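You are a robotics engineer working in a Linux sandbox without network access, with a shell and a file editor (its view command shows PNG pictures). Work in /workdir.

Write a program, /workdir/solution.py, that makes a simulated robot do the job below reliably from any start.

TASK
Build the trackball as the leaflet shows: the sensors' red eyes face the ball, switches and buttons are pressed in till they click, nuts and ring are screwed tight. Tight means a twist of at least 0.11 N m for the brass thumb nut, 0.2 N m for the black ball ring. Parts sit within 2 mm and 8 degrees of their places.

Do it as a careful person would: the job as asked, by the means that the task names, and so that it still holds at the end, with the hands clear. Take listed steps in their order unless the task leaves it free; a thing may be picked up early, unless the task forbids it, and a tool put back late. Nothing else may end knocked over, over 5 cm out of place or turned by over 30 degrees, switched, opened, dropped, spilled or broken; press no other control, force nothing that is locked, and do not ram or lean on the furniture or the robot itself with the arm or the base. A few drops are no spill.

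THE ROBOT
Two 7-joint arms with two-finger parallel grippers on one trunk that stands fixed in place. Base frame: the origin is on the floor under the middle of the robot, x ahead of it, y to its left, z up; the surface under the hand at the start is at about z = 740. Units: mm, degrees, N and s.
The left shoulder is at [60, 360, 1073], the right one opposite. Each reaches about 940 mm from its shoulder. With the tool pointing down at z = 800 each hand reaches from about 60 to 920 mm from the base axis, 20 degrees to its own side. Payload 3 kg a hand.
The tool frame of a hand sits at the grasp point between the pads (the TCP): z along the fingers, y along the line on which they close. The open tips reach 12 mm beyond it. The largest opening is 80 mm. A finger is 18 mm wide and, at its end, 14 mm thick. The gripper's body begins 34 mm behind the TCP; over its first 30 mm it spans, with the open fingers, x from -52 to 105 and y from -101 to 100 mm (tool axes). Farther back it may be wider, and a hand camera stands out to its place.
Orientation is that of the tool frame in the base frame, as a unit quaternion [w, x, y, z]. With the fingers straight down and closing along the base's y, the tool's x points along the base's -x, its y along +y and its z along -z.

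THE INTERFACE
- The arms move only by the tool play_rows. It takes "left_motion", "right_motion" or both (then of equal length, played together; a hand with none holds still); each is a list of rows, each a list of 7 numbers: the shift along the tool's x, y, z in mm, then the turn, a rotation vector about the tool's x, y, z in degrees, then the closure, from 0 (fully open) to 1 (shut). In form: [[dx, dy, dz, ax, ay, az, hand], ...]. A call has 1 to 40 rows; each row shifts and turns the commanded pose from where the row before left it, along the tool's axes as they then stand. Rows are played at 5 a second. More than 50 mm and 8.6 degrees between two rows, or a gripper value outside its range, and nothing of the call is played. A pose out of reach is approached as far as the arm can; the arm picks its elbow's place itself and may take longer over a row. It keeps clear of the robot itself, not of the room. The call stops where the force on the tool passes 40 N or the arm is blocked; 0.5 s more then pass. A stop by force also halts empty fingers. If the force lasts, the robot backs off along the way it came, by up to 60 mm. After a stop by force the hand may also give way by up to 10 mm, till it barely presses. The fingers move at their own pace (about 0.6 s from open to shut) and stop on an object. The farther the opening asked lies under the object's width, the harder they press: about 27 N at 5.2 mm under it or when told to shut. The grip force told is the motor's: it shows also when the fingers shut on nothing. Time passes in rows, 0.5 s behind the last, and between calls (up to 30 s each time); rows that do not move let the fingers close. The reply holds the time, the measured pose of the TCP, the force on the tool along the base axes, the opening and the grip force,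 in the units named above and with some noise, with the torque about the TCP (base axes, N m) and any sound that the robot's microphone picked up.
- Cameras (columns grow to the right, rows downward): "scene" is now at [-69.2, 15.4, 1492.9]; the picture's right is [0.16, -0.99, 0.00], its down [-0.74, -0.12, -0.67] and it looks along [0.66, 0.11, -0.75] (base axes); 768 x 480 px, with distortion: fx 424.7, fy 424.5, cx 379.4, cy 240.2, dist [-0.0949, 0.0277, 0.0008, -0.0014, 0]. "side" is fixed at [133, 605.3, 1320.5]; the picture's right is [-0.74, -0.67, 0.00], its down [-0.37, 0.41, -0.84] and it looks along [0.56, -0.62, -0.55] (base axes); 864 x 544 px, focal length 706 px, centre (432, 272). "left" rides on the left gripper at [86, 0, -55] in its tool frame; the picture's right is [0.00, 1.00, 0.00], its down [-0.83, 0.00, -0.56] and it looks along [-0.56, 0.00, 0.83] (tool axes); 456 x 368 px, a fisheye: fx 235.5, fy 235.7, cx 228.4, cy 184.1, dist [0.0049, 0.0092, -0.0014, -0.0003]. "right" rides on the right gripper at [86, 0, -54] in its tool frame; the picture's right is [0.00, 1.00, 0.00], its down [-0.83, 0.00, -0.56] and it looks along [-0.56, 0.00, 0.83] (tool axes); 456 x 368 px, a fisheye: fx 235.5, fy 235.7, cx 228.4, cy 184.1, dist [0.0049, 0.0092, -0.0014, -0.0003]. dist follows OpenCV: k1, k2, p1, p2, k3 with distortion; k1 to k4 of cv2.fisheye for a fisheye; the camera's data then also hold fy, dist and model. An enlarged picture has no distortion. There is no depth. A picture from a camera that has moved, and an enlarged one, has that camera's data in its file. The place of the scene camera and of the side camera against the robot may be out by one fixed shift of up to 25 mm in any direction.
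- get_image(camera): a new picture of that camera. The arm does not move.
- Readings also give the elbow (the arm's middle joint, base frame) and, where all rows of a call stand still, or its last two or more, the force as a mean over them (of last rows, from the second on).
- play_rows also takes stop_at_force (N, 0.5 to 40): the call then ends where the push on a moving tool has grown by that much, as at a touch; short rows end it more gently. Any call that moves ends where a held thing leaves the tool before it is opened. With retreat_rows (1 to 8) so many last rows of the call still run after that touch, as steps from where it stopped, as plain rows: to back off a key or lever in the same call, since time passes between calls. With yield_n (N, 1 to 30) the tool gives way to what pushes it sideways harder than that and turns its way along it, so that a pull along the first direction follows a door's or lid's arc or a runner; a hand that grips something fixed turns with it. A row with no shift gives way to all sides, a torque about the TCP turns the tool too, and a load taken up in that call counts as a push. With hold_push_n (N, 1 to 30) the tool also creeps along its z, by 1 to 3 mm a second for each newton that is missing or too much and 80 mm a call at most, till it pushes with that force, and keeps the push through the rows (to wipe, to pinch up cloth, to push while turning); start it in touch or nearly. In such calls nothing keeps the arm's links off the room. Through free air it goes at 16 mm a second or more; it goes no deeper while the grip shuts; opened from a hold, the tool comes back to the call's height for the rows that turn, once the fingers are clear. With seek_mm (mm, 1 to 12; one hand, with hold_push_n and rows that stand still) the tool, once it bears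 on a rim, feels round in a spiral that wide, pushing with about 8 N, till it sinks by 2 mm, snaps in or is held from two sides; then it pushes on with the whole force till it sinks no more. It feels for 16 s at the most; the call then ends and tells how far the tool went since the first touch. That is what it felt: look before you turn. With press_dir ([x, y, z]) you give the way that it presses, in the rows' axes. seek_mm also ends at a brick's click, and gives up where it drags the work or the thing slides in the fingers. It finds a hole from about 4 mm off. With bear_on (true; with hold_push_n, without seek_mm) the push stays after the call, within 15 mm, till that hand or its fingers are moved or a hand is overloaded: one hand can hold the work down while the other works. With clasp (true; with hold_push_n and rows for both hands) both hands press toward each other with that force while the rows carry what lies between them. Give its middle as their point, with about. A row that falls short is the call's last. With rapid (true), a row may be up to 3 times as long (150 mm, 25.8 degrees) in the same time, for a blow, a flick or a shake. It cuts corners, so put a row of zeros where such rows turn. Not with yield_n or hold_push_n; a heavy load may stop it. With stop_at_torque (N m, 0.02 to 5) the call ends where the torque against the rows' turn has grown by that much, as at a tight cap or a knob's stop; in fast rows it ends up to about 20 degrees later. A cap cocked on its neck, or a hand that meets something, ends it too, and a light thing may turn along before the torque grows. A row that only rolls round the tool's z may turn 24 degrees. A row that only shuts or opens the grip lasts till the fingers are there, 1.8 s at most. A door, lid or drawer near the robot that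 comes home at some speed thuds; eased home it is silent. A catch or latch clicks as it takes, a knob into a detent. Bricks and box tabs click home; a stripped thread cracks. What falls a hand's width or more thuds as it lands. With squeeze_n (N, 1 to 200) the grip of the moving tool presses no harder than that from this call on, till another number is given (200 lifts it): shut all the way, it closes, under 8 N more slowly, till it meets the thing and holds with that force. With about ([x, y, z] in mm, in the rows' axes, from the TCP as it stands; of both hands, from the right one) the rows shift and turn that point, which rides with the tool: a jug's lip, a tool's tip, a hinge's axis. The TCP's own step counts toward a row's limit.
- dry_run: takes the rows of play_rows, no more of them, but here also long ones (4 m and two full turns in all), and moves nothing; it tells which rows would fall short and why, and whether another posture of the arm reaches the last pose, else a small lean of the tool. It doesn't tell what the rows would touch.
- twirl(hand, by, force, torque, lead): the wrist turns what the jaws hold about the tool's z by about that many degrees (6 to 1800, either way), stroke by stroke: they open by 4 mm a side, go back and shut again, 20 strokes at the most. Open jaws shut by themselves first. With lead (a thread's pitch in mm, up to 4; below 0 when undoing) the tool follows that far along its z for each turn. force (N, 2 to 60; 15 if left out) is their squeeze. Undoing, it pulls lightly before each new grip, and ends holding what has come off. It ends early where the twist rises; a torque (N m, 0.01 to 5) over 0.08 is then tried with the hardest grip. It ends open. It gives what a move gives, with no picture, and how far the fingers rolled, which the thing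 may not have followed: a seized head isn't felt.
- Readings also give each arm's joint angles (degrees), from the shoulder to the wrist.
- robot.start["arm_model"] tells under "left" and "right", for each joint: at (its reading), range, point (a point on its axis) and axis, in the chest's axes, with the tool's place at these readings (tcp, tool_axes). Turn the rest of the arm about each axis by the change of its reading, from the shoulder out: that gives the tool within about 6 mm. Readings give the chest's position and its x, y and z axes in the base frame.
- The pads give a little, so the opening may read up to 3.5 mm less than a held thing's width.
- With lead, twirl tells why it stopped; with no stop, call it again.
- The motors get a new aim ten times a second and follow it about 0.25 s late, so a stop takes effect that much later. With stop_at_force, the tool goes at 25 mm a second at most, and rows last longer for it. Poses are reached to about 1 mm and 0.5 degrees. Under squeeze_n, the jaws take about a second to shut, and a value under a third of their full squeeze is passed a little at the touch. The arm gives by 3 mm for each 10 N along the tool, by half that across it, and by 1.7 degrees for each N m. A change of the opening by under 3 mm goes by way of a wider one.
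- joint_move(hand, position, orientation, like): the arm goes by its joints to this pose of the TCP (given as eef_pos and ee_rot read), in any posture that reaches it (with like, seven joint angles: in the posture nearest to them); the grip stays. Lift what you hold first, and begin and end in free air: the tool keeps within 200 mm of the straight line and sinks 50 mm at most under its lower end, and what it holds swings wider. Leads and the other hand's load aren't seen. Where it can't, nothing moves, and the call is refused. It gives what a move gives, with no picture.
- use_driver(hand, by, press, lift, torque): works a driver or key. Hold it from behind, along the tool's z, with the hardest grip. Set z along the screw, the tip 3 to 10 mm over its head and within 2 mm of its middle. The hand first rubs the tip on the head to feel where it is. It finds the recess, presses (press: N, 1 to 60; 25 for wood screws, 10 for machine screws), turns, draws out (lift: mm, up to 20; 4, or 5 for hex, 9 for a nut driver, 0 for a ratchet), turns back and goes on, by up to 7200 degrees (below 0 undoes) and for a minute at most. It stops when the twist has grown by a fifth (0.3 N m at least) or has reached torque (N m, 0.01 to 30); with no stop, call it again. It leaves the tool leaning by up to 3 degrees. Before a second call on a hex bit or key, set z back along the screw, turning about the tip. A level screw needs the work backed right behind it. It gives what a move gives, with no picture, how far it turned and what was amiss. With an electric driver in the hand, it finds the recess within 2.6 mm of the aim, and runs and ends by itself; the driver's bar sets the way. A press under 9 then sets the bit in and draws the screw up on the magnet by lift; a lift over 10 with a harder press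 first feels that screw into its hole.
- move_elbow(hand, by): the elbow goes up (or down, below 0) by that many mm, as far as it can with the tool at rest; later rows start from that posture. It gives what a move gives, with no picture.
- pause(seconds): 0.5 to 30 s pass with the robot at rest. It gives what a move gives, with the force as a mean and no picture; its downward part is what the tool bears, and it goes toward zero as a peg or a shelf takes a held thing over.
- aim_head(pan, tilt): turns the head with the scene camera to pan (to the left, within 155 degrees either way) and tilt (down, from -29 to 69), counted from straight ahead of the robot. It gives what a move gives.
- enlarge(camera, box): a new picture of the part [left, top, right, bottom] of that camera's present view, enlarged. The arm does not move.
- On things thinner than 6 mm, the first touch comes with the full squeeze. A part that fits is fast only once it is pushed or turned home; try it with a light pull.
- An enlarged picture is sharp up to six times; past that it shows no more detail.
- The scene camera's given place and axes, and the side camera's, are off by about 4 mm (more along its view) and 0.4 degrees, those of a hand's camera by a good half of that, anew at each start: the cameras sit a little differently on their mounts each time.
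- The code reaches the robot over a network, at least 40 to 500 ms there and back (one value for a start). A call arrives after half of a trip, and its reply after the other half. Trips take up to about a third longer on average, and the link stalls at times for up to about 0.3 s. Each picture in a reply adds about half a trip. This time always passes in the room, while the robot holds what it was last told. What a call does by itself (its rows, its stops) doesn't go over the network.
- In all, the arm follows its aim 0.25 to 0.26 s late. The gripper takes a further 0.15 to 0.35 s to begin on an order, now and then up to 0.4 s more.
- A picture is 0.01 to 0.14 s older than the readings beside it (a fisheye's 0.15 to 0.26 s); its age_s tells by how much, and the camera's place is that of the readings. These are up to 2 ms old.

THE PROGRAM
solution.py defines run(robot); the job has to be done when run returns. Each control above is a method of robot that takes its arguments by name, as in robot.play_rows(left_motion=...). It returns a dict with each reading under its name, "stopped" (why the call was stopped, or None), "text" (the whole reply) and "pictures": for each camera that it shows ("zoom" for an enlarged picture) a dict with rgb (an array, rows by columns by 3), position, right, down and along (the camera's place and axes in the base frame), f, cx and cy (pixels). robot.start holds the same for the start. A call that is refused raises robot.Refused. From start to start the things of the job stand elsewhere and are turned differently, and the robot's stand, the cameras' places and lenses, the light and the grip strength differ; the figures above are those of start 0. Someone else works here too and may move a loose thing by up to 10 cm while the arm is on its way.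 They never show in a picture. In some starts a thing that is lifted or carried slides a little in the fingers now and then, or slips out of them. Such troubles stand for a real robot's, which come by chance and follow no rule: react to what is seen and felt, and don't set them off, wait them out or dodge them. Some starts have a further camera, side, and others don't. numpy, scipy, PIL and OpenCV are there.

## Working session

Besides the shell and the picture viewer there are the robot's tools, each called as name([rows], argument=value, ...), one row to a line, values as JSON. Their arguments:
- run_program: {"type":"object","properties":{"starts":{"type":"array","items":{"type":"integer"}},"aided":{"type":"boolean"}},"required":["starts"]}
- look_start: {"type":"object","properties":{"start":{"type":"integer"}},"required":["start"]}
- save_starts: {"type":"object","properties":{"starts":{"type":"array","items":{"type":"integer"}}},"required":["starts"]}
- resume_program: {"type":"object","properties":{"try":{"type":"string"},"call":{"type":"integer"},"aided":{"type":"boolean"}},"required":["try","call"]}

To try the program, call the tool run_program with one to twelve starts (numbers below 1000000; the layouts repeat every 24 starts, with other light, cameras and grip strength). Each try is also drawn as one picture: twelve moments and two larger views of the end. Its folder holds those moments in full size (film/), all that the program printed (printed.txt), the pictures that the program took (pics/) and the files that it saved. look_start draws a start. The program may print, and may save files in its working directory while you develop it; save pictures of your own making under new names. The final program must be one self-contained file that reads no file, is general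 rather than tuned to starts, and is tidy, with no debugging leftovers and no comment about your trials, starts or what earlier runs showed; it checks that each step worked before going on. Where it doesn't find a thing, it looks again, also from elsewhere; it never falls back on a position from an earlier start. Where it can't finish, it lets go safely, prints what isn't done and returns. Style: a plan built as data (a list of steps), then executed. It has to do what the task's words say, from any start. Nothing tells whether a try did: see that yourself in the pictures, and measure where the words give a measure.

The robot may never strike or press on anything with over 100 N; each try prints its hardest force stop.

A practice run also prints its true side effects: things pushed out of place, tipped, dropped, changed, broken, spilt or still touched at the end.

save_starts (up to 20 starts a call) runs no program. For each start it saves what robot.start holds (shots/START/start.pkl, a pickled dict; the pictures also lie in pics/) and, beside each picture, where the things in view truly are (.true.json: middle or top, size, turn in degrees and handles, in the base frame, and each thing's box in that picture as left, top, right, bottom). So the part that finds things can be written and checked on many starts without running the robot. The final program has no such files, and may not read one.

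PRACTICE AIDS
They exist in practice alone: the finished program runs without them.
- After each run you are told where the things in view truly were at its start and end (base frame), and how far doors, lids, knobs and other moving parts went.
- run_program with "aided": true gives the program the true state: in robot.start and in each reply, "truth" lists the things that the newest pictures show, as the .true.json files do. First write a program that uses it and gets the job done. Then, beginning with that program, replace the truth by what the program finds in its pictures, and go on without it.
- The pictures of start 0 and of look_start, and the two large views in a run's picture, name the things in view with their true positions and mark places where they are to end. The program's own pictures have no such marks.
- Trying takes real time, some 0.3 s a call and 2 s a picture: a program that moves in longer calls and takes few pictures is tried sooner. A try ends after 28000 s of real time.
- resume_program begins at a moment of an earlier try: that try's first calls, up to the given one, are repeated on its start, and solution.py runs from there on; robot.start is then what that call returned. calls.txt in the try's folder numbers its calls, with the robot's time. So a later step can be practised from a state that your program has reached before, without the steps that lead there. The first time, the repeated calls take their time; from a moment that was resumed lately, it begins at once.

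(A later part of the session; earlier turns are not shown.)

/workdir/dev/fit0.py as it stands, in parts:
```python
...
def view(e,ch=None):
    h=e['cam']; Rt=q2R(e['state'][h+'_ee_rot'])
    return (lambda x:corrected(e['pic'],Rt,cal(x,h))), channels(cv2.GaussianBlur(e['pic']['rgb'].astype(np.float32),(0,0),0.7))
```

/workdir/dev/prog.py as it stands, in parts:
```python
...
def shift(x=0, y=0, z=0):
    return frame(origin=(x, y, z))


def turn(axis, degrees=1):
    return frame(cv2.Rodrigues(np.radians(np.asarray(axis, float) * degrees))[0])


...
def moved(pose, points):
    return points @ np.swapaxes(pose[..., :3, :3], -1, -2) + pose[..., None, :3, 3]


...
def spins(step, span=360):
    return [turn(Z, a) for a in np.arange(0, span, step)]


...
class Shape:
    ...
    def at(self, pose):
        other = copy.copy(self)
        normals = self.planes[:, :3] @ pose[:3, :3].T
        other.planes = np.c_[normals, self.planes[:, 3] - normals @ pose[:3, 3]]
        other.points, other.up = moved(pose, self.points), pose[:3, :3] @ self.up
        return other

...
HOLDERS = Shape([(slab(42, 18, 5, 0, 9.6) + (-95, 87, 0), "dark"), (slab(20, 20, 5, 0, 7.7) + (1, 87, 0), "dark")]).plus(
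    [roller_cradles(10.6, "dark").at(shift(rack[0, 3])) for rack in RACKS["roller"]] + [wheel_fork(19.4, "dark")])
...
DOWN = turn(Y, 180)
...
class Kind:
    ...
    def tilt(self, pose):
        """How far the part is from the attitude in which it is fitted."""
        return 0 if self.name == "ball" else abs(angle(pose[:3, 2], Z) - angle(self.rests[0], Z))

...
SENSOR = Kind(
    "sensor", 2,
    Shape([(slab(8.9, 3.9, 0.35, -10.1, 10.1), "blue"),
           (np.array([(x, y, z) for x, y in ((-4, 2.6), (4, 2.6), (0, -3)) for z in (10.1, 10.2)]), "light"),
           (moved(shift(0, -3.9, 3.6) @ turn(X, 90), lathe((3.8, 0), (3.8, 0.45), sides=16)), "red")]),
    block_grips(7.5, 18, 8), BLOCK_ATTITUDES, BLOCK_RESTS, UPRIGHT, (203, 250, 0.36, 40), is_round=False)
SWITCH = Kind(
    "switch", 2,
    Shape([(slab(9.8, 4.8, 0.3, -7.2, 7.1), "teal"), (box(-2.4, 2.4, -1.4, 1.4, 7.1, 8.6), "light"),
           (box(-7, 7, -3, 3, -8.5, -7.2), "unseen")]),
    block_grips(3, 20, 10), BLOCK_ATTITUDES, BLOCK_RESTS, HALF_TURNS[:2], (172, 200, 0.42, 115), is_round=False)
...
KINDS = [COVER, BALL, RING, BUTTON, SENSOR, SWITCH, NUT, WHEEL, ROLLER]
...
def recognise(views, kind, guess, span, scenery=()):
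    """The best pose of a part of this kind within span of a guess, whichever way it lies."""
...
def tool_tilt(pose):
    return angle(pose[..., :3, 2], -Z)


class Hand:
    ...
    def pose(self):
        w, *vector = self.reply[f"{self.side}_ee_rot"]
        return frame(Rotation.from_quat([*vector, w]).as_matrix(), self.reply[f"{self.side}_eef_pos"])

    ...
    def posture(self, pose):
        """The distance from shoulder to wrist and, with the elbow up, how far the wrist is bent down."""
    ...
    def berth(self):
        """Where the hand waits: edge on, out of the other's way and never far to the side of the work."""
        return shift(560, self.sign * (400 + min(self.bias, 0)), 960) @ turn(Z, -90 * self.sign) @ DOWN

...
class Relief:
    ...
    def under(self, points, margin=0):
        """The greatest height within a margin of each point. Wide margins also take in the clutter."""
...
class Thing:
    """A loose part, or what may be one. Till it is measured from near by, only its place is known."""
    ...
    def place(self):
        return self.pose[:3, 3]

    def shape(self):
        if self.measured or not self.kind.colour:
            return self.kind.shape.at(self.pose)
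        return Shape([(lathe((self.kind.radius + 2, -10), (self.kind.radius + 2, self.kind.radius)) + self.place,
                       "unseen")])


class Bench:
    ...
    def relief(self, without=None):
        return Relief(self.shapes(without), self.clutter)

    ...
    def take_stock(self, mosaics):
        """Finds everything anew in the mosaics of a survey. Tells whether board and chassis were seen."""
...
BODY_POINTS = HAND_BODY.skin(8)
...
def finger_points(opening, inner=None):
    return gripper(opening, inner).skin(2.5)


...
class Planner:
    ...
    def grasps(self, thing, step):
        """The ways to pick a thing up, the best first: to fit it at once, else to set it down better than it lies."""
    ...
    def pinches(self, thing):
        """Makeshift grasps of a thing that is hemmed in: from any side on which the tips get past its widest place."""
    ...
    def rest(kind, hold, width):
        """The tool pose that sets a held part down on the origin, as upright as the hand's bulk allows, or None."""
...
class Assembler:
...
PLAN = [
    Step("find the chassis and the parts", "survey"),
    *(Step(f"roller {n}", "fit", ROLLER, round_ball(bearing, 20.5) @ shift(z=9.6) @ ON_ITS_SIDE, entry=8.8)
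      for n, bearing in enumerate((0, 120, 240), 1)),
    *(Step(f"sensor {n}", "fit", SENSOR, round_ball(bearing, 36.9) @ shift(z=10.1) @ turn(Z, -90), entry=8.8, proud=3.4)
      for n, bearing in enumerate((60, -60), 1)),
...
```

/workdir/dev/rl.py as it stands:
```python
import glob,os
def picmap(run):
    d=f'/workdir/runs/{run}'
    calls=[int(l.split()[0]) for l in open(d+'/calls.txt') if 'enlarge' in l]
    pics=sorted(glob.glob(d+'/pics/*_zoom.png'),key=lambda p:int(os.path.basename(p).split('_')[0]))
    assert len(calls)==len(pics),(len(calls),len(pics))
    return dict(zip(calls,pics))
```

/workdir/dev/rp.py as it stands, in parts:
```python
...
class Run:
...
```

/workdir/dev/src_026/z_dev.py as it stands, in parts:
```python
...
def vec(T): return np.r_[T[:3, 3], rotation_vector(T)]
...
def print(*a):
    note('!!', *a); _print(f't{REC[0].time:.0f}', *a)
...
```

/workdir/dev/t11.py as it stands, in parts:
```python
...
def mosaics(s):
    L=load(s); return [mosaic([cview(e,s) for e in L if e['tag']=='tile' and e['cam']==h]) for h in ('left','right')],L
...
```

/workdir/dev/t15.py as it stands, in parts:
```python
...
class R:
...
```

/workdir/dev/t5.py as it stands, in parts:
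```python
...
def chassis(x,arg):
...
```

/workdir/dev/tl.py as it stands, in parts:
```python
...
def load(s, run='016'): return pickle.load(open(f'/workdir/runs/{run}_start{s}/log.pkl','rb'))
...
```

View /tmp/m.png

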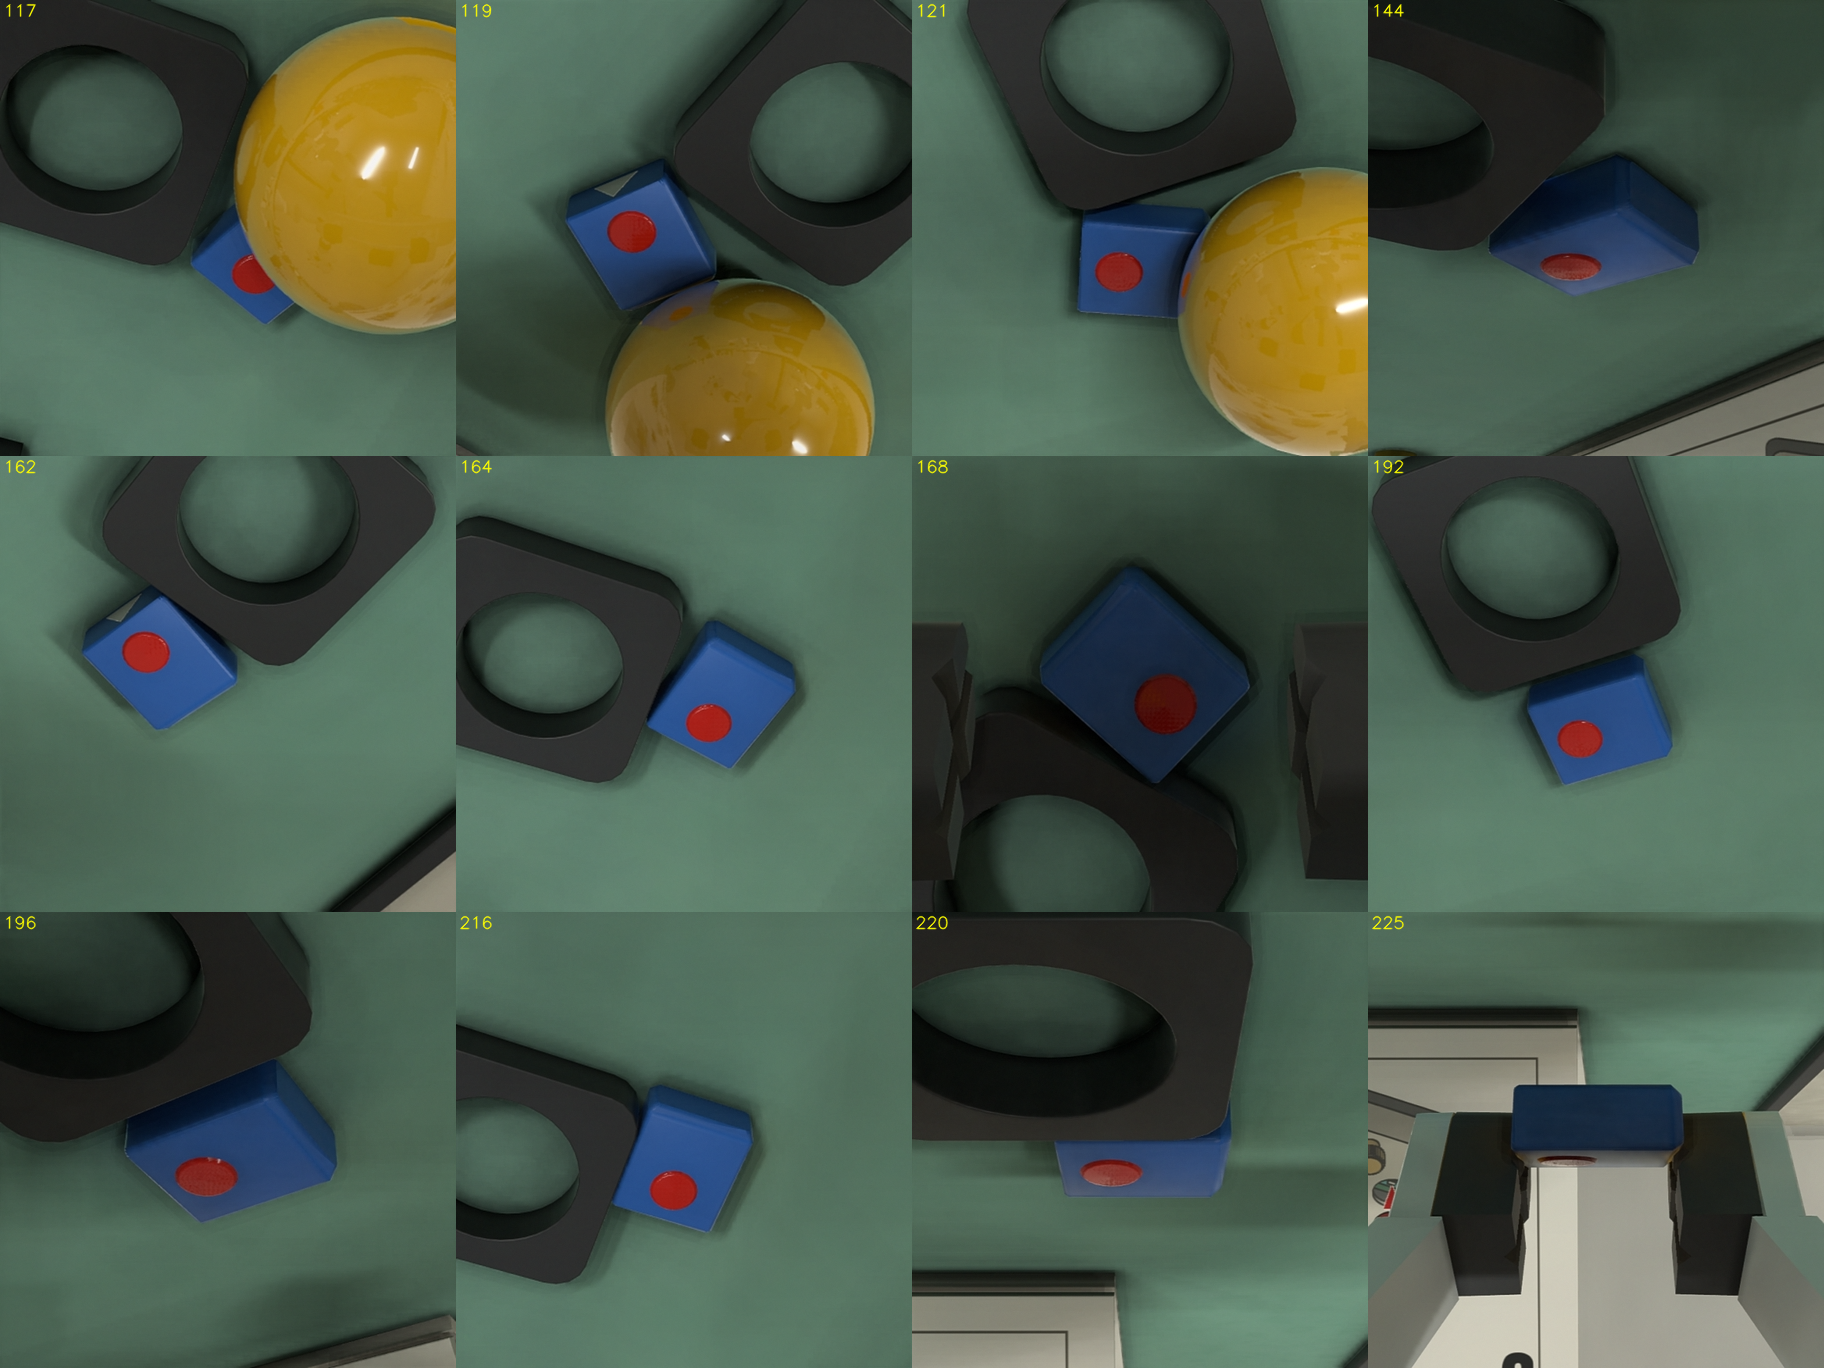

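```bash
cd /workdir; python3 - <<'E'
import json,glob
for s in range(12,24):
    seen={}
    for f in glob.glob(f'shots/{s}/pics/*.true.json'):
        j=json.load(open(f))
        L=j if isinstance(j,list) else j.get('things',j)
        for t in L:
            c=t.get('centre',t.get('middle',t.get('top')))
            seen[(t['name'],tuple(round(x) for x in c))]=t
    print(s,[(k[0].split()[-1],k[1],[round(x) for x in v.get('size',[])]) for k,v in sorted(seen.items()) if any(w in k[0] for w in ('sensor','switch','nut','button')) and 'ring' not in k[0]])
E
```

```text
12 [('sensor', (584, 4, 757), [18, 8, 21]), ('sensor', (816, 114, 751), [18, 8, 21]), ('nut', (562, -153, 749), [18, 18, 18]), ('nut', (840, -50, 756), [18, 18, 18]), ('nut', (850, -143, 756), [18, 18, 18]), ('button', (463, 142, 749), [28, 28, 18]), ('button', (623, 226, 749), [28, 28, 18]), ('switch', (520, 29, 749), [20, 10, 17]), ('switch', (546, -55, 749), [20, 10, 17])]
13 [('sensor', (731, -4, 757), [18, 8, 21]), ('sensor', (733, -44, 757), [18, 8, 21]), ('nut', (682, -16, 756), [18, 18, 18]), ('nut', (758, 69, 756), [18, 18, 18]), ('nut', (779, 31, 756), [18, 18, 18]), ('button', (475, 231, 749), [28, 28, 18]), ('button', (513, 170, 753), [28, 28, 18]), ('switch', (649, 319, 755), [20, 10, 17]), ('switch', (657, 375, 749), [20, 10, 17])]
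14 [('sensor', (587, 81, 757), [18, 8, 21]), ('sensor', (680, 211, 757), [18, 8, 21]), ('nut', (692, 131, 756), [18, 18, 18]), ('nut', (828, -167, 756), [18, 18, 18]), ('nut', (833, 77, 756), [18, 18, 18]), ('button', (480, -41, 749), [28, 28, 18]), ('button', (584, 314, 749), [28, 28, 18]), ('switch', (494, 216, 749), [20, 10, 17]), ('switch', (758, 125, 755), [20, 10, 17])]
15 [('sensor', (601, 256, 757), [18, 8, 21]), ('sensor', (841, 245, 757), [18, 8, 21]), ('nut', (558, -5, 749), [18, 18, 18]), ('nut', (732, -218, 756), [18, 18, 18]), ('nut', (772, -197, 756), [18, 18, 18]), ('button', (487, 205, 749), [28, 28, 18]), ('button', (785, 319, 749), [28, 28, 18]), ('switch', (564, 315, 745), [20, 10, 17]), ('switch', (712, 268, 755), [20, 10, 17])]
16 [('sensor', (795, -74, 757), [18, 8, 21]), ('sensor', (799, 166, 757), [18, 8, 21]), ('nut', (508, -28, 749), [18, 18, 18]), ('nut', (602, -226, 756), [18, 18, 18]), ('nut', (732, 174, 756), [18, 18, 18]), ('button', (499, 96, 749), [28, 28, 18]), ('button', (705, 272, 756), [28, 28, 18]), ('switch', (594, 317, 749), [20, 10, 17]), ('switch', (767, 5, 755), [20, 10, 17])]
17 [('sensor', (687, 206, 757), [18, 8, 21]), ('sensor', (781, -138, 757), [18, 8, 21]), ('nut', (488, -84, 749), [18, 18, 18]), ('nut', (661, -281, 756), [18, 18, 18]), ('nut', (775, 85, 756), [18, 18, 18]), ('button', (464, -51, 749), [28, 28, 18]), ('button', (470, 292, 749), [28, 28, 18]), ('switch', (512, -169, 752), [20, 10, 17]), ('switch', (801, 6, 755), [20, 10, 17])]
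18 [('sensor', (662, 459, 750), [18, 8, 21]), ('sensor', (788, 251, 757), [18, 8, 21]), ('nut', (496, 100, 749), [18, 18, 18]), ('nut', (658, -130, 756), [18, 18, 18]), ('nut', (765, 90, 756), [18, 18, 18]), ('button', (513, 410, 749), [28, 28, 18]), ('button', (767, 191, 756), [28, 28, 18]), ('switch', (566, 379, 755), [20, 10, 17]), ('switch', (752, 446, 749), [20, 10, 17])]
19 [('sensor', (597, 182, 757), [18, 8, 21]), ('sensor', (733, -212, 757), [18, 8, 21]), ('nut', (512, 65, 749), [18, 18, 18]), ('nut', (678, -328, 756), [18, 18, 18]), ('nut', (784, -187, 756), [18, 18, 18]), ('button', (468, 71, 749), [28, 28, 18]), ('button', (495, 197, 749), [28, 28, 18]), ('switch', (688, 177, 755), [20, 10, 17]), ('switch', (785, 69, 755), [20, 10, 17])]
20 [('sensor', (498, 149, 749), [18, 8, 21]), ('sensor', (806, -173, 757), [18, 8, 21]), ('nut', (627, -90, 756), [18, 18, 18]), ('nut', (734, -40, 756), [18, 18, 18]), ('nut', (777, -40, 756), [18, 18, 18]), ('button', (505, 100, 749), [28, 28, 18]), ('button', (713, 338, 759), [28, 28, 18]), ('switch', (526, 273, 755), [20, 10, 17]), ('switch', (782, 188, 755), [20, 10, 17])]
21 [('sensor', (534, -3, 750), [18, 8, 21]), ('sensor', (830, -26, 757), [18, 8, 21]), ('nut', (548, -59, 749), [18, 18, 18]), ('nut', (684, -274, 756), [18, 18, 18]), ('nut', (791, -99, 756), [18, 18, 18]), ('button', (516, 214, 749), [28, 28, 18]), ('button', (549, 222, 754), [28, 28, 18]), ('switch', (520, 88, 749), [20, 10, 17]), ('switch', (562, 270, 749), [20, 10, 17])]
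22 [('sensor', (509, -206, 750), [18, 8, 21]), ('sensor', (516, 115, 748), [18, 8, 21]), ('nut', (563, -305, 756), [18, 18, 18]), ('nut', (675, 93, 756), [18, 18, 18]), ('nut', (781, -1, 756), [18, 18, 18]), ('button', (509, -43, 749), [28, 28, 18]), ('button', (645, 259, 749), [28, 28, 18]), ('switch', (567, -4, 755), [20, 10, 17]), ('switch', (797, 73, 755), [20, 10, 17])]
23 [('sensor', (547, -40, 749), [18, 8, 21]), ('sensor', (638, -255, 757), [18, 8, 21]), ('nut', (558, 51, 749), [18, 18, 18]), ('nut', (578, -88, 756), [18, 18, 18]), ('nut', (760, 148, 756), [18, 18, 18]), ('button', (587, 202, 756), [28, 28, 18]), ('button', (801, 228, 756), [28, 28, 18]), ('switch', (535, 226, 749), [20, 10, 17]), ('switch', (858, 232, 755), [20, 10, 17])]
```

```bash
cd /workdir/dev; cat t41.py; cat > t52.py <<'E'
from rp import *
from t15 import R, put
r=Run('026_start12')
R.start=pickle.load(open('/workdir/shots/12/start.pkl','rb'))
a=Assembler(R); b=a.bench
b.take_stock(r.mosaics(12))
for s in PLAN[1:5]: b.seated[s]=s.seat
b.take_stock(r.mosaics(211))
print([(t.kind.name,t.place.round(),round(t.score,2)) for t in b.loose])
for h in a.hands: h.bias=h.sign*b.chassis[1,3]; h.aim=h.berth(); h.opening=60
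step=PLAN[5]
b.loose=[t for t in b.loose if t.kind is not SENSOR]
pickle.dump((b.board,b.chassis,b.clutter,[(t.kind.name,t.pose,t.score) for t in b.loose]),open('b12.pkl','wb'))
for n in (236,255,274,293,312):
    F=[f for f in r.fits if f[0]==n]
    print(n,[(f[1],f[2][:3,3].round(1),round(f[3],2)) for f in F][-4:])
    views=[r.view(k) for k in range(n-3,n+1) if r.log[k][0]=='enlarge']
    fit=recognise(views,SENSOR,np.array([482,-156,744.]),13,[])
    th=Thing(SENSOR,fit.pose,1,True); b.loose.append(th)
    print(fit.pose.round(2))
    for g in a.planner.grasps(th,step)[:8]: print('   ',g.hand.side,round(g.cost),g.pose[:3,3],'tilt',round(tool_tilt(g.pose)),'w',g.width,g.opening,'hold',(inv(g.pose)@th.pose)[:3,3], 'post',g.hand.posture(g.pose))
    b.loose.remove(th)
E
python3 t52.py; grep -n "dry" /workdir/runs/026_start12/trace.txt | head
```

```text
from rp import *
import re
from multiprocessing import Pool
def one(s):
    r=Run(s); out=[]; b=Bench()
    for l in open(f'/workdir/runs/{s}/trace.txt'):
        m=re.match(r'\[(\d+) t\d+\] stock ',l)
        if not m or (out and '35' not in s): continue
        n=int(m[1]); t0=time.time(); ok=b.take_stock(r.mosaics(n))
        T=[t for e in r.log[n-8:n+1] if isinstance(e[2],dict) for t in e[2].get('truth',[])]
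        bad=[(t.kind.name,t.place.round(),round(t.score,2)) for t in b.loose if not any(t.kind.name in u['name'] and norm((u['centre']-t.place)[:2])<13 for u in T)]
        out.append(f'{s} {n} {ok} {time.time()-t0:.1f}s {vec(b.board)[[0,1,5]]} {vec(b.chassis)[[0,1,5]]} {len(b.loose)} {bad} '+str([(t['centre'],t['tilt'],t.get('turn')) for t in T if 'chassis' in t['name']][:1]))
    return out
with Pool(2) as p:
    for o in p.imap(one,sys.argv[1:]): print('\n'.join(o),flush=True)
[('cover', array([ 644., -239.,  773.]), 0.98), ('ball', array([459., -55., 757.]), np.float64(0.65)), ('ring', array([ 809., -265.,  752.]), 0.96), ('button', array([623., 227., 751.]), np.float64(0.96)), ('button', array([463., 140., 751.]), np.float64(0.76)), ('sensor', array([809., 142., 756.]), np.float64(0.66)), ('switch', array([519.,  25., 749.]), np.float64(0.73)), ('switch', array([544., -49., 749.]), np.float64(0.68)), ('nut', array([ 561., -149.,  748.]), np.float64(0.84)), ('nut', array([ 846., -143.,  755.]), np.float64(0.7)), ('nut', array([845., -43., 755.]), np.float64(0.56)), ('wheel', array([782.,  40., 763.]), 0.92)]
236 [('corrected', array([780.9,  38.2, 747. ]), 0.0), ('corrected', array([682. , -79.2, 759.4]), 0.0)]
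[[  -0.87   -0.01    0.5   482.58]
 [  -0.5     0.     -0.87 -155.46]
 [   0.01   -1.     -0.01  743.7 ]
 [   0.      0.      0.      1.  ]]
    right 301 [ 481.61 -153.74  752.78] tilt 1 w 18 34 hold [ 2.05 -0.05  9.07] post (np.float64(399.2515227383801), np.float64(13.356764823103873))
    right 301 [ 486.34 -161.98  752.78] tilt 1 w 18 34 hold [-7.45 -0.05  9.16] post (np.float64(399.96447896521164), np.float64(13.447051841733384))
    left 304 [ 481.61 -153.74  752.78] tilt 1 w 18 34 hold [-2.05  0.05  9.07] post (np.float64(589.4783864758296), np.float64(36.074275978789686))
    right 304 [ 481.61 -153.74  752.78] tilt 1 w 18 34 hold [-2.05  0.05  9.07] post (np.float64(399.2515227383801), np.float64(13.356764823103873))
    left 304 [ 486.34 -161.98  752.78] tilt 1 w 18 34 hold [7.45 0.05 9.16] post (np.float64(598.6756030685292), np.float64(37.37235438750467))
    right 304 [ 486.34 -161.98  752.78] tilt 1 w 18 34 hold [7.45 0.05 9.16] post (np.float64(399.96447896521164), np.float64(13.447051841733384))
    left 305 [ 481.61 -153.74  752.78] tilt 1 w 18 34 hold [ 2.05 -0.05  9.07] post (np.float64(589.4783864758296), np.float64(36.074275978789686))
    right 305 [ 481.46 -153.47  753.18] tilt 6 w 18 34 hold [ 1.37 -0.05  9.66] post (np.float64(398.7021246997261), np.float64(12.73651845876752))
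255 [('corrected', array([780.9,  38.2, 747. ]), 0.0), ('corrected', array([682. , -79.2, 759.4]), 0.0)]
[[   0.87    0.02    0.5   480.45]
 [   0.5     0.     -0.87 -155.69]
 [  -0.02    1.     -0.01  743.73]
 [   0.      0.      0.      1.  ]]
    right 301 [ 479.5  -153.95  753.02] tilt 1 w 18 34 hold [ 2.05 -0.1   9.27] post (np.float64(398.6260239244358), np.float64(13.864601001091202))
    right 301 [ 484.25 -162.18  753.02] tilt 1 w 18 34 hold [-7.45 -0.1   9.34] post (np.float64(399.35262138874447), np.float64(13.953338549875284))
    left 305 [ 479.5  -153.95  753.02] tilt 1 w 18 34 hold [-2.05  0.1   9.27] post (np.float64(588.2609885245448), np.float64(35.91751036567787))
    right 305 [ 479.5  -153.95  753.02] tilt 1 w 18 34 hold [-2.05  0.1   9.27] post (np.float64(398.6260239244358), np.float64(13.864601001091188))
    right 305 [ 484.25 -162.18  753.02] tilt 1 w 18 34 hold [7.45 0.1  9.34] post (np.float64(399.35262138874447), np.float64(13.95333854987527))
    left 305 [ 484.25 -162.18  753.02] tilt 1 w 18 34 hold [7.45 0.1  9.34] post (np.float64(597.4645149611601), np.float64(37.21013184891568))
    left 305 [ 479.5  -153.95  753.02] tilt 1 w 18 34 hold [ 2.05 -0.1   9.27] post (np.float64(588.2609885245448), np.float64(35.91751036567787))
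    left 305 [ 484.25 -162.18  753.02] tilt 1 w 18 34 hold [-7.45 -0.1   9.34] post (np.float64(597.4645149611601), np.float64(37.21013184891569))
274 [('corrected', array([780.9,  38.2, 747. ]), 0.0), ('corrected', array([682. , -79.2, 759.4]), 0.0)]
[[   0.87    0.03    0.5   481.75]
 [   0.5     0.01   -0.87 -156.82]
 [  -0.03    1.     -0.    743.75]
 [   0.      0.      0.      1.  ]]
    right 307 [ 480.84 -155.05  753.33] tilt 2 w 18 28 hold [ 2.03 -0.19  9.56] post (np.float64(401.4958158427489), np.float64(15.113611872294761))
    left 310 [ 480.84 -155.05  753.33] tilt 2 w 18 28 hold [-2.03  0.19  9.56] post (np.float64(589.7992865014014), np.float64(36.12065766259094))
    right 311 [ 480.84 -155.05  753.33] tilt 2 w 18 28 hold [-2.03  0.19  9.56] post (np.float64(401.4958158427489), np.float64(15.113611872294754))
    left 311 [ 480.84 -155.05  753.33] tilt 2 w 18 28 hold [ 2.03 -0.19  9.56] post (np.float64(589.7992865014014), np.float64(36.12065766259094))
    right 317 [ 485.55 -163.3   753.27] tilt 2 w 18 24 hold [-7.47 -0.19  9.55] post (np.float64(402.21562940976145), np.float64(15.187429038907844))
    right 320 [ 485.55 -163.3   753.27] tilt 2 w 18 24 hold [7.47 0.19 9.55] post (np.float64(402.21562940976145), np.float64(15.187429038907844))
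    left 320 [ 485.55 -163.3   753.27] tilt 2 w 18 24 hold [7.47 0.19 9.55] post (np.float64(599.0013759153309), np.float64(37.411313658602914))
    left 321 [ 485.55 -163.3   753.27] tilt 2 w 18 24 hold [-7.47 -0.19  9.55] post (np.float64(599.0013759153309), np.float64(37.411313658602914))
293 [('corrected', array([780.9,  38.2, 747. ]), 0.0), ('corrected', array([682. , -79.2, 759.4]), 0.0)]
[[  -0.87    0.      0.5   482.3 ]
 [  -0.5    -0.     -0.87 -154.89]
 [   0.     -1.      0.    743.37]
 [   0.      0.      0.      1.  ]]
    right 301 [ 486.03 -161.39  752.51] tilt 0 w 18 34 hold [-7.51 -0.    9.13] post (np.float64(398.541797557493), np.float64(12.655708037764072))
    right 301 [ 481.31 -153.15  752.51] tilt 0 w 18 34 hold [ 1.99 -0.    9.15] post (np.float64(397.86950127032975), np.float64(12.583934562919211))
    left 304 [ 481.31 -153.15  752.51] tilt 0 w 18 34 hold [-1.99  0.    9.15] post (np.float64(586.6876742770477), np.float64(34.88317336706959))
    left 304 [ 486.03 -161.39  752.51] tilt 0 w 18 34 hold [7.51 0.   9.13] post (np.float64(595.8832150529842), np.float64(36.1729101080554))
    right 304 [ 486.03 -161.39  752.51] tilt 0 w 18 34 hold [7.51 0.   9.13] post (np.float64(398.541797557493), np.float64(12.655708037764086))
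    right 304 [ 481.31 -153.15  752.51] tilt 0 w 18 34 hold [-1.99  0.    9.15] post (np.float64(397.86950127032975), np.float64(12.583934562919211))
    left 305 [ 481.31 -153.15  752.51] tilt 0 w 18 34 hold [ 1.99 -0.    9.15] post (np.float64(586.6876742770477), np.float64(34.88317336706958))
    left 305 [ 486.03 -161.39  752.51] tilt 0 w 18 34 hold [-7.51 -0.    9.13] post (np.float64(595.8832150529842), np.float64(36.17291010805539))
312 [('corrected', array([780.9,  38.2, 747. ]), 0.0), ('corrected', array([682. , -79.2, 759.4]), 0.0)]
[[  -0.87   -0.01    0.5   480.81]
 [  -0.5     0.     -0.87 -155.39]
 [   0.01   -1.     -0.01  743.92]
 [   0.      0.      0.      1.  ]]
    right 194 [ 485.33 -163.19  754.01] tilt 30 w 18 34 hold [-2.67 -0.05 13.27] post (np.float64(427.0312223137756), np.float64(16.14471519498371))
    right 300 [ 479.83 -153.66  752.73] tilt 1 w 18 34 hold [ 2.04 -0.04  8.79] post (np.float64(397.4780028055282), np.float64(13.038114403626906))
    right 300 [ 484.59 -161.89  752.73] tilt 1 w 18 34 hold [-7.46 -0.04  8.86] post (np.float64(398.2050217607953), np.float64(13.12798378821519))
    left 304 [ 479.83 -153.66  752.73] tilt 1 w 18 34 hold [-2.04  0.04  8.79] post (np.float64(587.9794251539295), np.float64(35.73995492794995))
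    right 304 [ 479.83 -153.66  752.73] tilt 1 w 18 34 hold [-2.04  0.04  8.79] post (np.float64(397.4780028055282), np.float64(13.03811440362692))
    left 304 [ 484.59 -161.89  752.73] tilt 1 w 18 34 hold [7.46 0.04 8.86] post (np.float64(597.1847904673073), np.float64(37.03376018745596))
    right 304 [ 484.59 -161.89  752.73] tilt 1 w 18 34 hold [7.46 0.04 8.86] post (np.float64(398.2050217607953), np.float64(13.12798378821519))
    left 304 [ 479.83 -153.66  752.73] tilt 1 w 18 34 hold [ 2.04 -0.04  8.79] post (np.float64(587.9794251539295), np.float64(35.73995492794995))
```

```bash
cd /workdir/dev; cat > t53.py <<'E'
from rp import *
from t15 import R, put
K={k.name:k for k in KINDS}
R.start=pickle.load(open('/workdir/shots/12/start.pkl','rb'))
def bench12():
    a=Assembler(R); b=a.bench
    b.board,b.chassis,b.clutter,L=pickle.load(open('b12.pkl','rb'))
    for s in PLAN[1:5]: b.seated[s]=s.seat
    b.loose=[Thing(K[n],p,sc) for n,p,sc in L]
    for h in a.hands: h.bias=h.sign*b.chassis[1,3]; h.aim=h.berth(); h.opening=60
    return a
if __name__=='__main__':
    r=Run('026_start12'); a=bench12(); b=a.bench; step=PLAN[5]
    for n,g in ((121,(816,113,750.5)),(164,(813,128,751)),(192,(816,124,751)),(216,(810,136,751))):
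        views=[r.view(k) for k in range(n-4,n+1) if r.log[k][0]=='enlarge' and k>n-5][-3:]
        views=[v for v in views if norm(v.origin-g)<250]
        fit=recognise(views,SENSOR,np.array(g,float),13,[HOLDERS.at(b.board)])
        th=Thing(SENSOR,fit.pose,1,True); b.loose.append(th); print(n,fit.quality,vec(fit.pose))
        print('  grasps',[(round(g.cost),round(g.width)) for g in a.planner.grasps(th,step)[:5]])
        seen=set()
        for g in a.planner.pinches(th):
            ax=th.pose[:3,:3].T@g.pose[:3,1]; key=tuple(abs(ax).round(1))
            if key in seen: continue
            seen.add(key); print('   ',g.hand.side,round(g.cost),'tilt',round(tool_tilt(g.pose)),'w %.1f'%g.width,g.opening,'axis',ax,'hold',(inv(g.pose)@th.pose)[:3,3],'z %.1f'%g.pose[2,3])
            if len(seen)>7: break
        b.loose.remove(th)
E
python3 t53.py
```

```text
121 0.7564575645756457 [ 816.74  113.01  750.52  -25.84 -113.38  113.78]
  grasps []
    left 281 tilt 30 w 24.2 33 axis [-0.57  0.   -0.82] hold [12.   -1.26  6.41] z 762.1
    left 283 tilt 15 w 21.0 30 axis [-0.65  0.07  0.76] hold [-12.     0.34  10.33] z 763.5
    left 285 tilt 15 w 22.0 26 axis [-0.82  0.01  0.57] hold [-12.     2.09   7.  ] z 760.4
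    left 286 tilt 30 w 23.3 32 axis [-0.42  0.01  0.91] hold [-12.    -1.25   5.85] z 761.6
    left 287 tilt 15 w 22.4 31 axis [-0.33 -0.06 -0.94] hold [12.   -1.51  9.96] z 763.2
    left 287 tilt 30 w 20.8 30 axis [-0.09 -0.   -1.  ] hold [12.   -0.44  5.01] z 760.9
    left 291 tilt 15 w 21.3 30 axis [ 0.17  0.06 -0.98] hold [12.    0.98  9.83] z 763.1
    left 300 tilt 30 w 22.8 27 axis [-0.66  0.14  0.74] hold [-12.     0.52   8.98] z 764.2
164 0.8950617283950617 [ 812.84  128.51  750.9   -12.56 -122.17  118.45]
  grasps []
    left 275 tilt 30 w 22.7 32 axis [-0.68 -0.03  0.74] hold [-12.     0.99   4.78] z 761.0
    left 280 tilt 15 w 22.2 31 axis [-0.3   0.02 -0.95] hold [12.   -1.29  6.67] z 760.5
    left 285 tilt 15 w 22.8 32 axis [-0.47  0.03  0.88] hold [-12.    -1.68  10.7 ] z 764.1
    left 293 tilt 30 w 23.7 33 axis [-0.49  0.1   0.87] hold [-12.    -1.27   9.46] z 764.7
    left 295 tilt 15 w 14.9 24 axis [-0.84 -0.1   0.54] hold [-16.     1.33   8.37] z 762.9
    left 303 tilt 30 w 21.7 31 axis [-0.22 -0.03  0.98] hold [-12.    -1.07   8.02] z 763.8
192 0.9076923076923077 [ 816.11  124.12  750.29    0.72 -128.73  125.56]
  grasps []
    left 268 tilt 15 w 23.4 32 axis [-0.5  -0.03  0.87] hold [-12.    -1.55   6.94] z 760.1
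    left 275 tilt 30 w 20.5 29 axis [ 0.   -0.02  1.  ] hold [-4.   -0.02 10.98] z 761.8
    left 290 tilt 15 w 20.7 30 axis [-0.7  -0.05 -0.71] hold [12.    0.9   9.21] z 762.1
    left 294 tilt 15 w 22.1 31 axis [-0.26  0.04  0.96] hold [-12.    -1.17  10.52] z 763.4
216 0.8831168831168831 [ 810.36  135.84  750.85    0.96 -128.36  125.19]
  grasps []
    left 268 tilt 15 w 23.4 32 axis [-0.5  -0.03  0.87] hold [-12.    -1.58   6.88] z 760.6
    left 279 tilt 30 w 20.5 29 axis [-0.   -0.02  1.  ] hold [-8.   -0.04  8.76] z 762.4
    left 282 tilt 15 w 20.8 30 axis [-0.7  -0.1   0.71] hold [-12.     0.88   8.93] z 762.4
    left 293 tilt 15 w 22.1 31 axis [-0.27  0.04  0.96] hold [-12.    -1.19  10.46] z 763.9
    left 303 tilt 30 w 13.0 22 axis [-0.68 -0.16  0.72] hold [-16.     1.14   6.04] z 763.7
```

```bash
cd /workdir/dev; cat ed.py; cat > t54.py <<'E'
from t53 import *
from multiprocessing import Pool
def one(i):
    rng=np.random.default_rng(i); a=bench12(); b=a.bench
    kind,step=((SENSOR,PLAN[5]),(SWITCH,PLAN[7]))[i%4==3]
    xy=[(482,-156),(500,-260),(520,140),(570,-120),(540,-330),(690,-320)][rng.integers(6)]
    pose=turn(Z,rng.uniform(0,360))@turn(X,rng.choice([90,-90]))
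    g=b.relief().under(np.array([*xy,0.]))
    pose=shift(*xy,g-moved(pose,kind.shape.points)[:,2].min()+rng.uniform(-.7,.1))@turn(np.r_[rng.normal(0,1,2),0])@pose
    th=Thing(kind,pose,1,True); b.loose.append(th); t0=time.time()
    G=a.planner.grasps(th,step); dt=time.time()-t0
    if not G: return f'{kind.name} {xy} none'
    g=G[0]; rest=a.planner.rest(kind,inv(g.pose)@pose,g.width)
    return f'{kind.name} {xy} z{pose[2,3]:.1f} c{g.cost:.0f} tilt{tool_tilt(g.pose):.0f} hold {(inv(g.pose)@pose)[:3,3]} rest tilt {tool_tilt(rest):.0f} part {kind.tilt(rest@inv(g.pose)@pose):.0f} n<250 {sum(x.cost<250 for x in G)} {dt:.1f}s'
with Pool(2) as p: print('\n'.join(p.map(one,range(int(sys.argv[1])))))
E
python3 t54.py 32
```

```text
import glob
def _find(a):
    hits=[f for f in sorted(glob.glob('/workdir/dev/src/*.py')) if a in open(f).read()]
    assert len(hits)==1,(a,hits); s=open(hits[0]).read(); assert s.count(a)==1,(a,s.count(a)); return hits[0],s
def sub(a,b):
    f,s=_find(a); open(f,'w').write(s.replace(a,b))
def between(a,z,b):
    "replaces from a up to (not including) z"
    f,s=_find(a); i=s.index(a); j=s.index(z,i+1) if z else len(s); open(f,'w').write(s[:i]+b+s[j:])
sensor (690, -320) none
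sensor (520, 140) z743.3 c234 tilt44 hold [-0.42 -0.07 14.33] rest tilt 36 part 12 n<250 1 0.9s
sensor (690, -320) none
switch (540, -330) z744.7 c310 tilt1 hold [-3.04 -0.05  8.07] rest tilt 0 part 90 n<250 0 1.3s
sensor (540, -330) z744.0 c242 tilt49 hold [-1.33 -0.25 14.18] rest tilt 34 part 8 n<250 1 1.0s
sensor (540, -330) z743.6 c313 tilt1 hold [-2.1  -0.09  9.37] rest tilt 0 part 90 n<250 0 0.8s
sensor (520, 140) z743.5 c301 tilt1 hold [7.6  0.05 9.21] rest tilt 0 part 90 n<250 0 0.9s
switch (690, -320) none
sensor (540, -330) z743.9 c237 tilt48 hold [-1.49 -0.36 14.47] rest tilt 38 part 4 n<250 1 0.9s
sensor (520, 140) z743.7 c302 tilt1 hold [7.61 0.1  9.27] rest tilt 0 part 90 n<250 0 0.9s
sensor (540, -330) z743.9 c311 tilt0 hold [-2.02  0.03  8.82] rest tilt 0 part 90 n<250 0 0.9s
switch (482, -156) z744.6 c299 tilt1 hold [-2.05  0.03  8.12] rest tilt 0 part 90 n<250 0 1.3s
sensor (570, -120) none
sensor (690, -320) none
sensor (482, -156) z743.8 c216 tilt46 hold [-1.36 -0.38 14.65] rest tilt 38 part 4 n<250 1 0.9s
switch (690, -320) none
sensor (570, -120) none
sensor (540, -330) z743.6 c312 tilt2 hold [ 7.25 -0.01  9.38] rest tilt 0 part 90 n<250 0 0.9s
sensor (690, -320) none
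switch (570, -120) none
sensor (690, -320) none
sensor (500, -260) z743.8 c302 tilt2 hold [2.14 0.12 9.39] rest tilt 0 part 90 n<250 0 0.9s
sensor (540, -330) z743.7 c313 tilt2 hold [ 2.13 -0.12  9.41] rest tilt 0 part 90 n<250 0 1.0s
switch (482, -156) z744.2 c302 tilt2 hold [-3.13 -0.24  9.5 ] rest tilt 0 part 90 n<250 0 1.4s
sensor (520, 140) z744.1 c193 tilt30 hold [-2.84 -0.05 13.08] rest tilt 52 part 8 n<250 1 1.0s
sensor (570, -120) none
sensor (690, -320) none
switch (482, -156) z744.2 c201 tilt47 hold [-3.59 -0.09 10.49] rest tilt 34 part 8 n<250 4 1.4s
sensor (570, -120) none
sensor (690, -320) none
sensor (482, -156) z743.7 c301 tilt0 hold [-2.01  0.04  8.97] rest tilt 0 part 90 n<250 0 0.9s
switch (570, -120) none
```

```bash
cd /workdir/dev; cat > t55.py <<'E'
from tl import *
for kind,h,w,t in ((SENSOR,7.5,18,3.9),(SWITCH,3,20,4.8)):
    pose=shift(0,0,t)@turn(X,90)   # y up
    for hz in (h,):
      for dy in (0,2):
        print(kind.name,'grip z',hz,'dy',dy)
        for flip in spins(180):
            for lean in range(-180,181,6):
                g=pose@shift(0,dy,hz)@turn(Z,90)@DOWN@flip@turn(Y,lean)
                if not 20<tool_tilt(g)<55: continue
                p=g@shift(z=-3)
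                body=moved(p,BODY_POINTS)[:,2].min()-3.5; fin=moved(p,finger_points(w+10,w-1))[:,2].min()-0.9
                up=-min(body,fin,0); q=shift(z=up)@p; x,_,z=(0,0,3)-up*q[2,:3]
                hold=inv(q)@pose; rest=Planner.rest(kind,hold,w)
                if rest is None or kind.tilt(rest@hold)>30: continue
                print(f'   cam {"down" if q[2,0]<0 else "up  "} tilt {tool_tilt(q):.0f} body {body:.1f} fin {fin:.1f} up {up:.1f} x {x:.1f} z {z:.1f} sum {abs(x)+z:.1f} ok {abs(x)<7.2 and z<9.6 and abs(x)+z<15.5 and up<10} | rest tilt {tool_tilt(rest):.0f} part {kind.tilt(rest@hold):.0f} body {moved(rest,BODY_POINTS)[:,2].min():.1f}')
E
python3 t55.py
```

```text
sensor grip z 7.5 dy 0
   cam down tilt 54 body -41.2 fin -7.5 up 41.2 x 33.3 z 27.2 sum 60.5 ok False | rest tilt 36 part 0 body 25.1
   cam down tilt 48 body -31.5 fin -7.7 up 31.5 x 23.4 z 24.1 sum 47.4 ok False | rest tilt 42 part 0 body 17.7
   cam down tilt 42 body -21.4 fin -7.7 up 21.4 x 14.3 z 18.9 sum 33.2 ok False | rest tilt 48 part 0 body 10.4
   cam down tilt 36 body -11.1 fin -7.5 up 11.1 x 6.5 z 12.0 sum 18.5 ok False | rest tilt 50 part 4 body 9.0
   cam down tilt 30 body -0.7 fin -7.3 up 7.3 x 3.7 z 9.3 sum 13.0 ok True | rest tilt 52 part 8 body 6.9
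   cam up   tilt 42 body 0.5 fin -7.7 up 7.7 x -5.1 z 8.7 sum 13.8 ok True | rest tilt 36 part 12 body 8.1
   cam up   tilt 48 body -6.8 fin -7.7 up 7.7 x -5.7 z 8.1 sum 13.8 ok True | rest tilt 34 part 8 body 11.0
   cam up   tilt 54 body -14.0 fin -7.5 up 14.0 x -11.4 z 11.3 sum 22.6 ok False | rest tilt 36 part 0 body 6.1
sensor grip z 7.5 dy 2
   cam down tilt 54 body -39.2 fin -5.5 up 39.2 x 31.7 z 26.0 sum 57.7 ok False | rest tilt 36 part 0 body 25.1
   cam down tilt 48 body -29.5 fin -5.7 up 29.5 x 21.9 z 22.7 sum 44.6 ok False | rest tilt 42 part 0 body 17.7
   cam down tilt 42 body -19.4 fin -5.7 up 19.4 x 13.0 z 17.4 sum 30.4 ok False | rest tilt 48 part 0 body 10.4
   cam down tilt 36 body -9.1 fin -5.5 up 9.1 x 5.3 z 10.4 sum 15.7 ok False | rest tilt 50 part 4 body 9.0
   cam down tilt 30 body 1.3 fin -5.3 up 5.3 x 2.7 z 7.6 sum 10.3 ok True | rest tilt 52 part 8 body 6.9
   cam up   tilt 42 body 2.5 fin -5.7 up 5.7 x -3.8 z 7.2 sum 11.0 ok True | rest tilt 36 part 12 body 8.1
   cam up   tilt 48 body -4.8 fin -5.7 up 5.7 x -4.2 z 6.8 sum 11.0 ok True | rest tilt 34 part 8 body 11.0
   cam up   tilt 54 body -12.0 fin -5.5 up 12.0 x -9.7 z 10.1 sum 19.8 ok False | rest tilt 36 part 0 body 6.1
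switch grip z 3 dy 0
   cam down tilt 54 body -40.3 fin -6.6 up 40.3 x 32.6 z 26.7 sum 59.3 ok False | rest tilt 36 part 0 body 19.0
   cam down tilt 48 body -30.6 fin -6.8 up 30.6 x 22.7 z 23.5 sum 46.2 ok False | rest tilt 42 part 0 body 11.6
   cam down tilt 42 body -20.5 fin -6.8 up 20.5 x 13.7 z 18.2 sum 32.0 ok False | rest tilt 48 part 0 body 4.3
   cam down tilt 36 body -10.2 fin -6.6 up 10.2 x 6.0 z 11.2 sum 17.2 ok False | rest tilt 46 part 8 body 8.5
   cam down tilt 30 body 0.2 fin -6.4 up 6.4 x 3.2 z 8.6 sum 11.8 ok True | rest tilt 48 part 12 body 6.0
   cam up   tilt 48 body -5.9 fin -6.8 up 6.8 x -5.0 z 7.5 sum 12.6 ok True | rest tilt 34 part 8 body 4.7
   cam up   tilt 54 body -13.1 fin -6.6 up 13.1 x -10.6 z 10.7 sum 21.4 ok False | rest tilt 32 part 4 body 8.0
switch grip z 3 dy 2
   cam down tilt 54 body -38.3 fin -4.6 up 38.3 x 31.0 z 25.5 sum 56.5 ok False | rest tilt 36 part 0 body 19.0
   cam down tilt 48 body -28.6 fin -4.8 up 28.6 x 21.2 z 22.1 sum 43.3 ok False | rest tilt 42 part 0 body 11.6
   cam down tilt 42 body -18.5 fin -4.8 up 18.5 x 12.4 z 16.7 sum 29.1 ok False | rest tilt 48 part 0 body 4.3
   cam down tilt 36 body -8.2 fin -4.6 up 8.2 x 4.8 z 9.6 sum 14.4 ok False | rest tilt 46 part 8 body 8.5
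   cam down tilt 30 body 2.2 fin -4.4 up 4.4 x 2.2 z 6.8 sum 9.0 ok True | rest tilt 48 part 12 body 6.0
   cam up   tilt 48 body -3.9 fin -4.8 up 4.8 x -3.5 z 6.2 sum 9.7 ok True | rest tilt 34 part 8 body 4.7
   cam up   tilt 54 body -11.1 fin -4.6 up 11.1 x -9.0 z 9.5 sum 18.6 ok False | rest tilt 32 part 4 body 8.0
```

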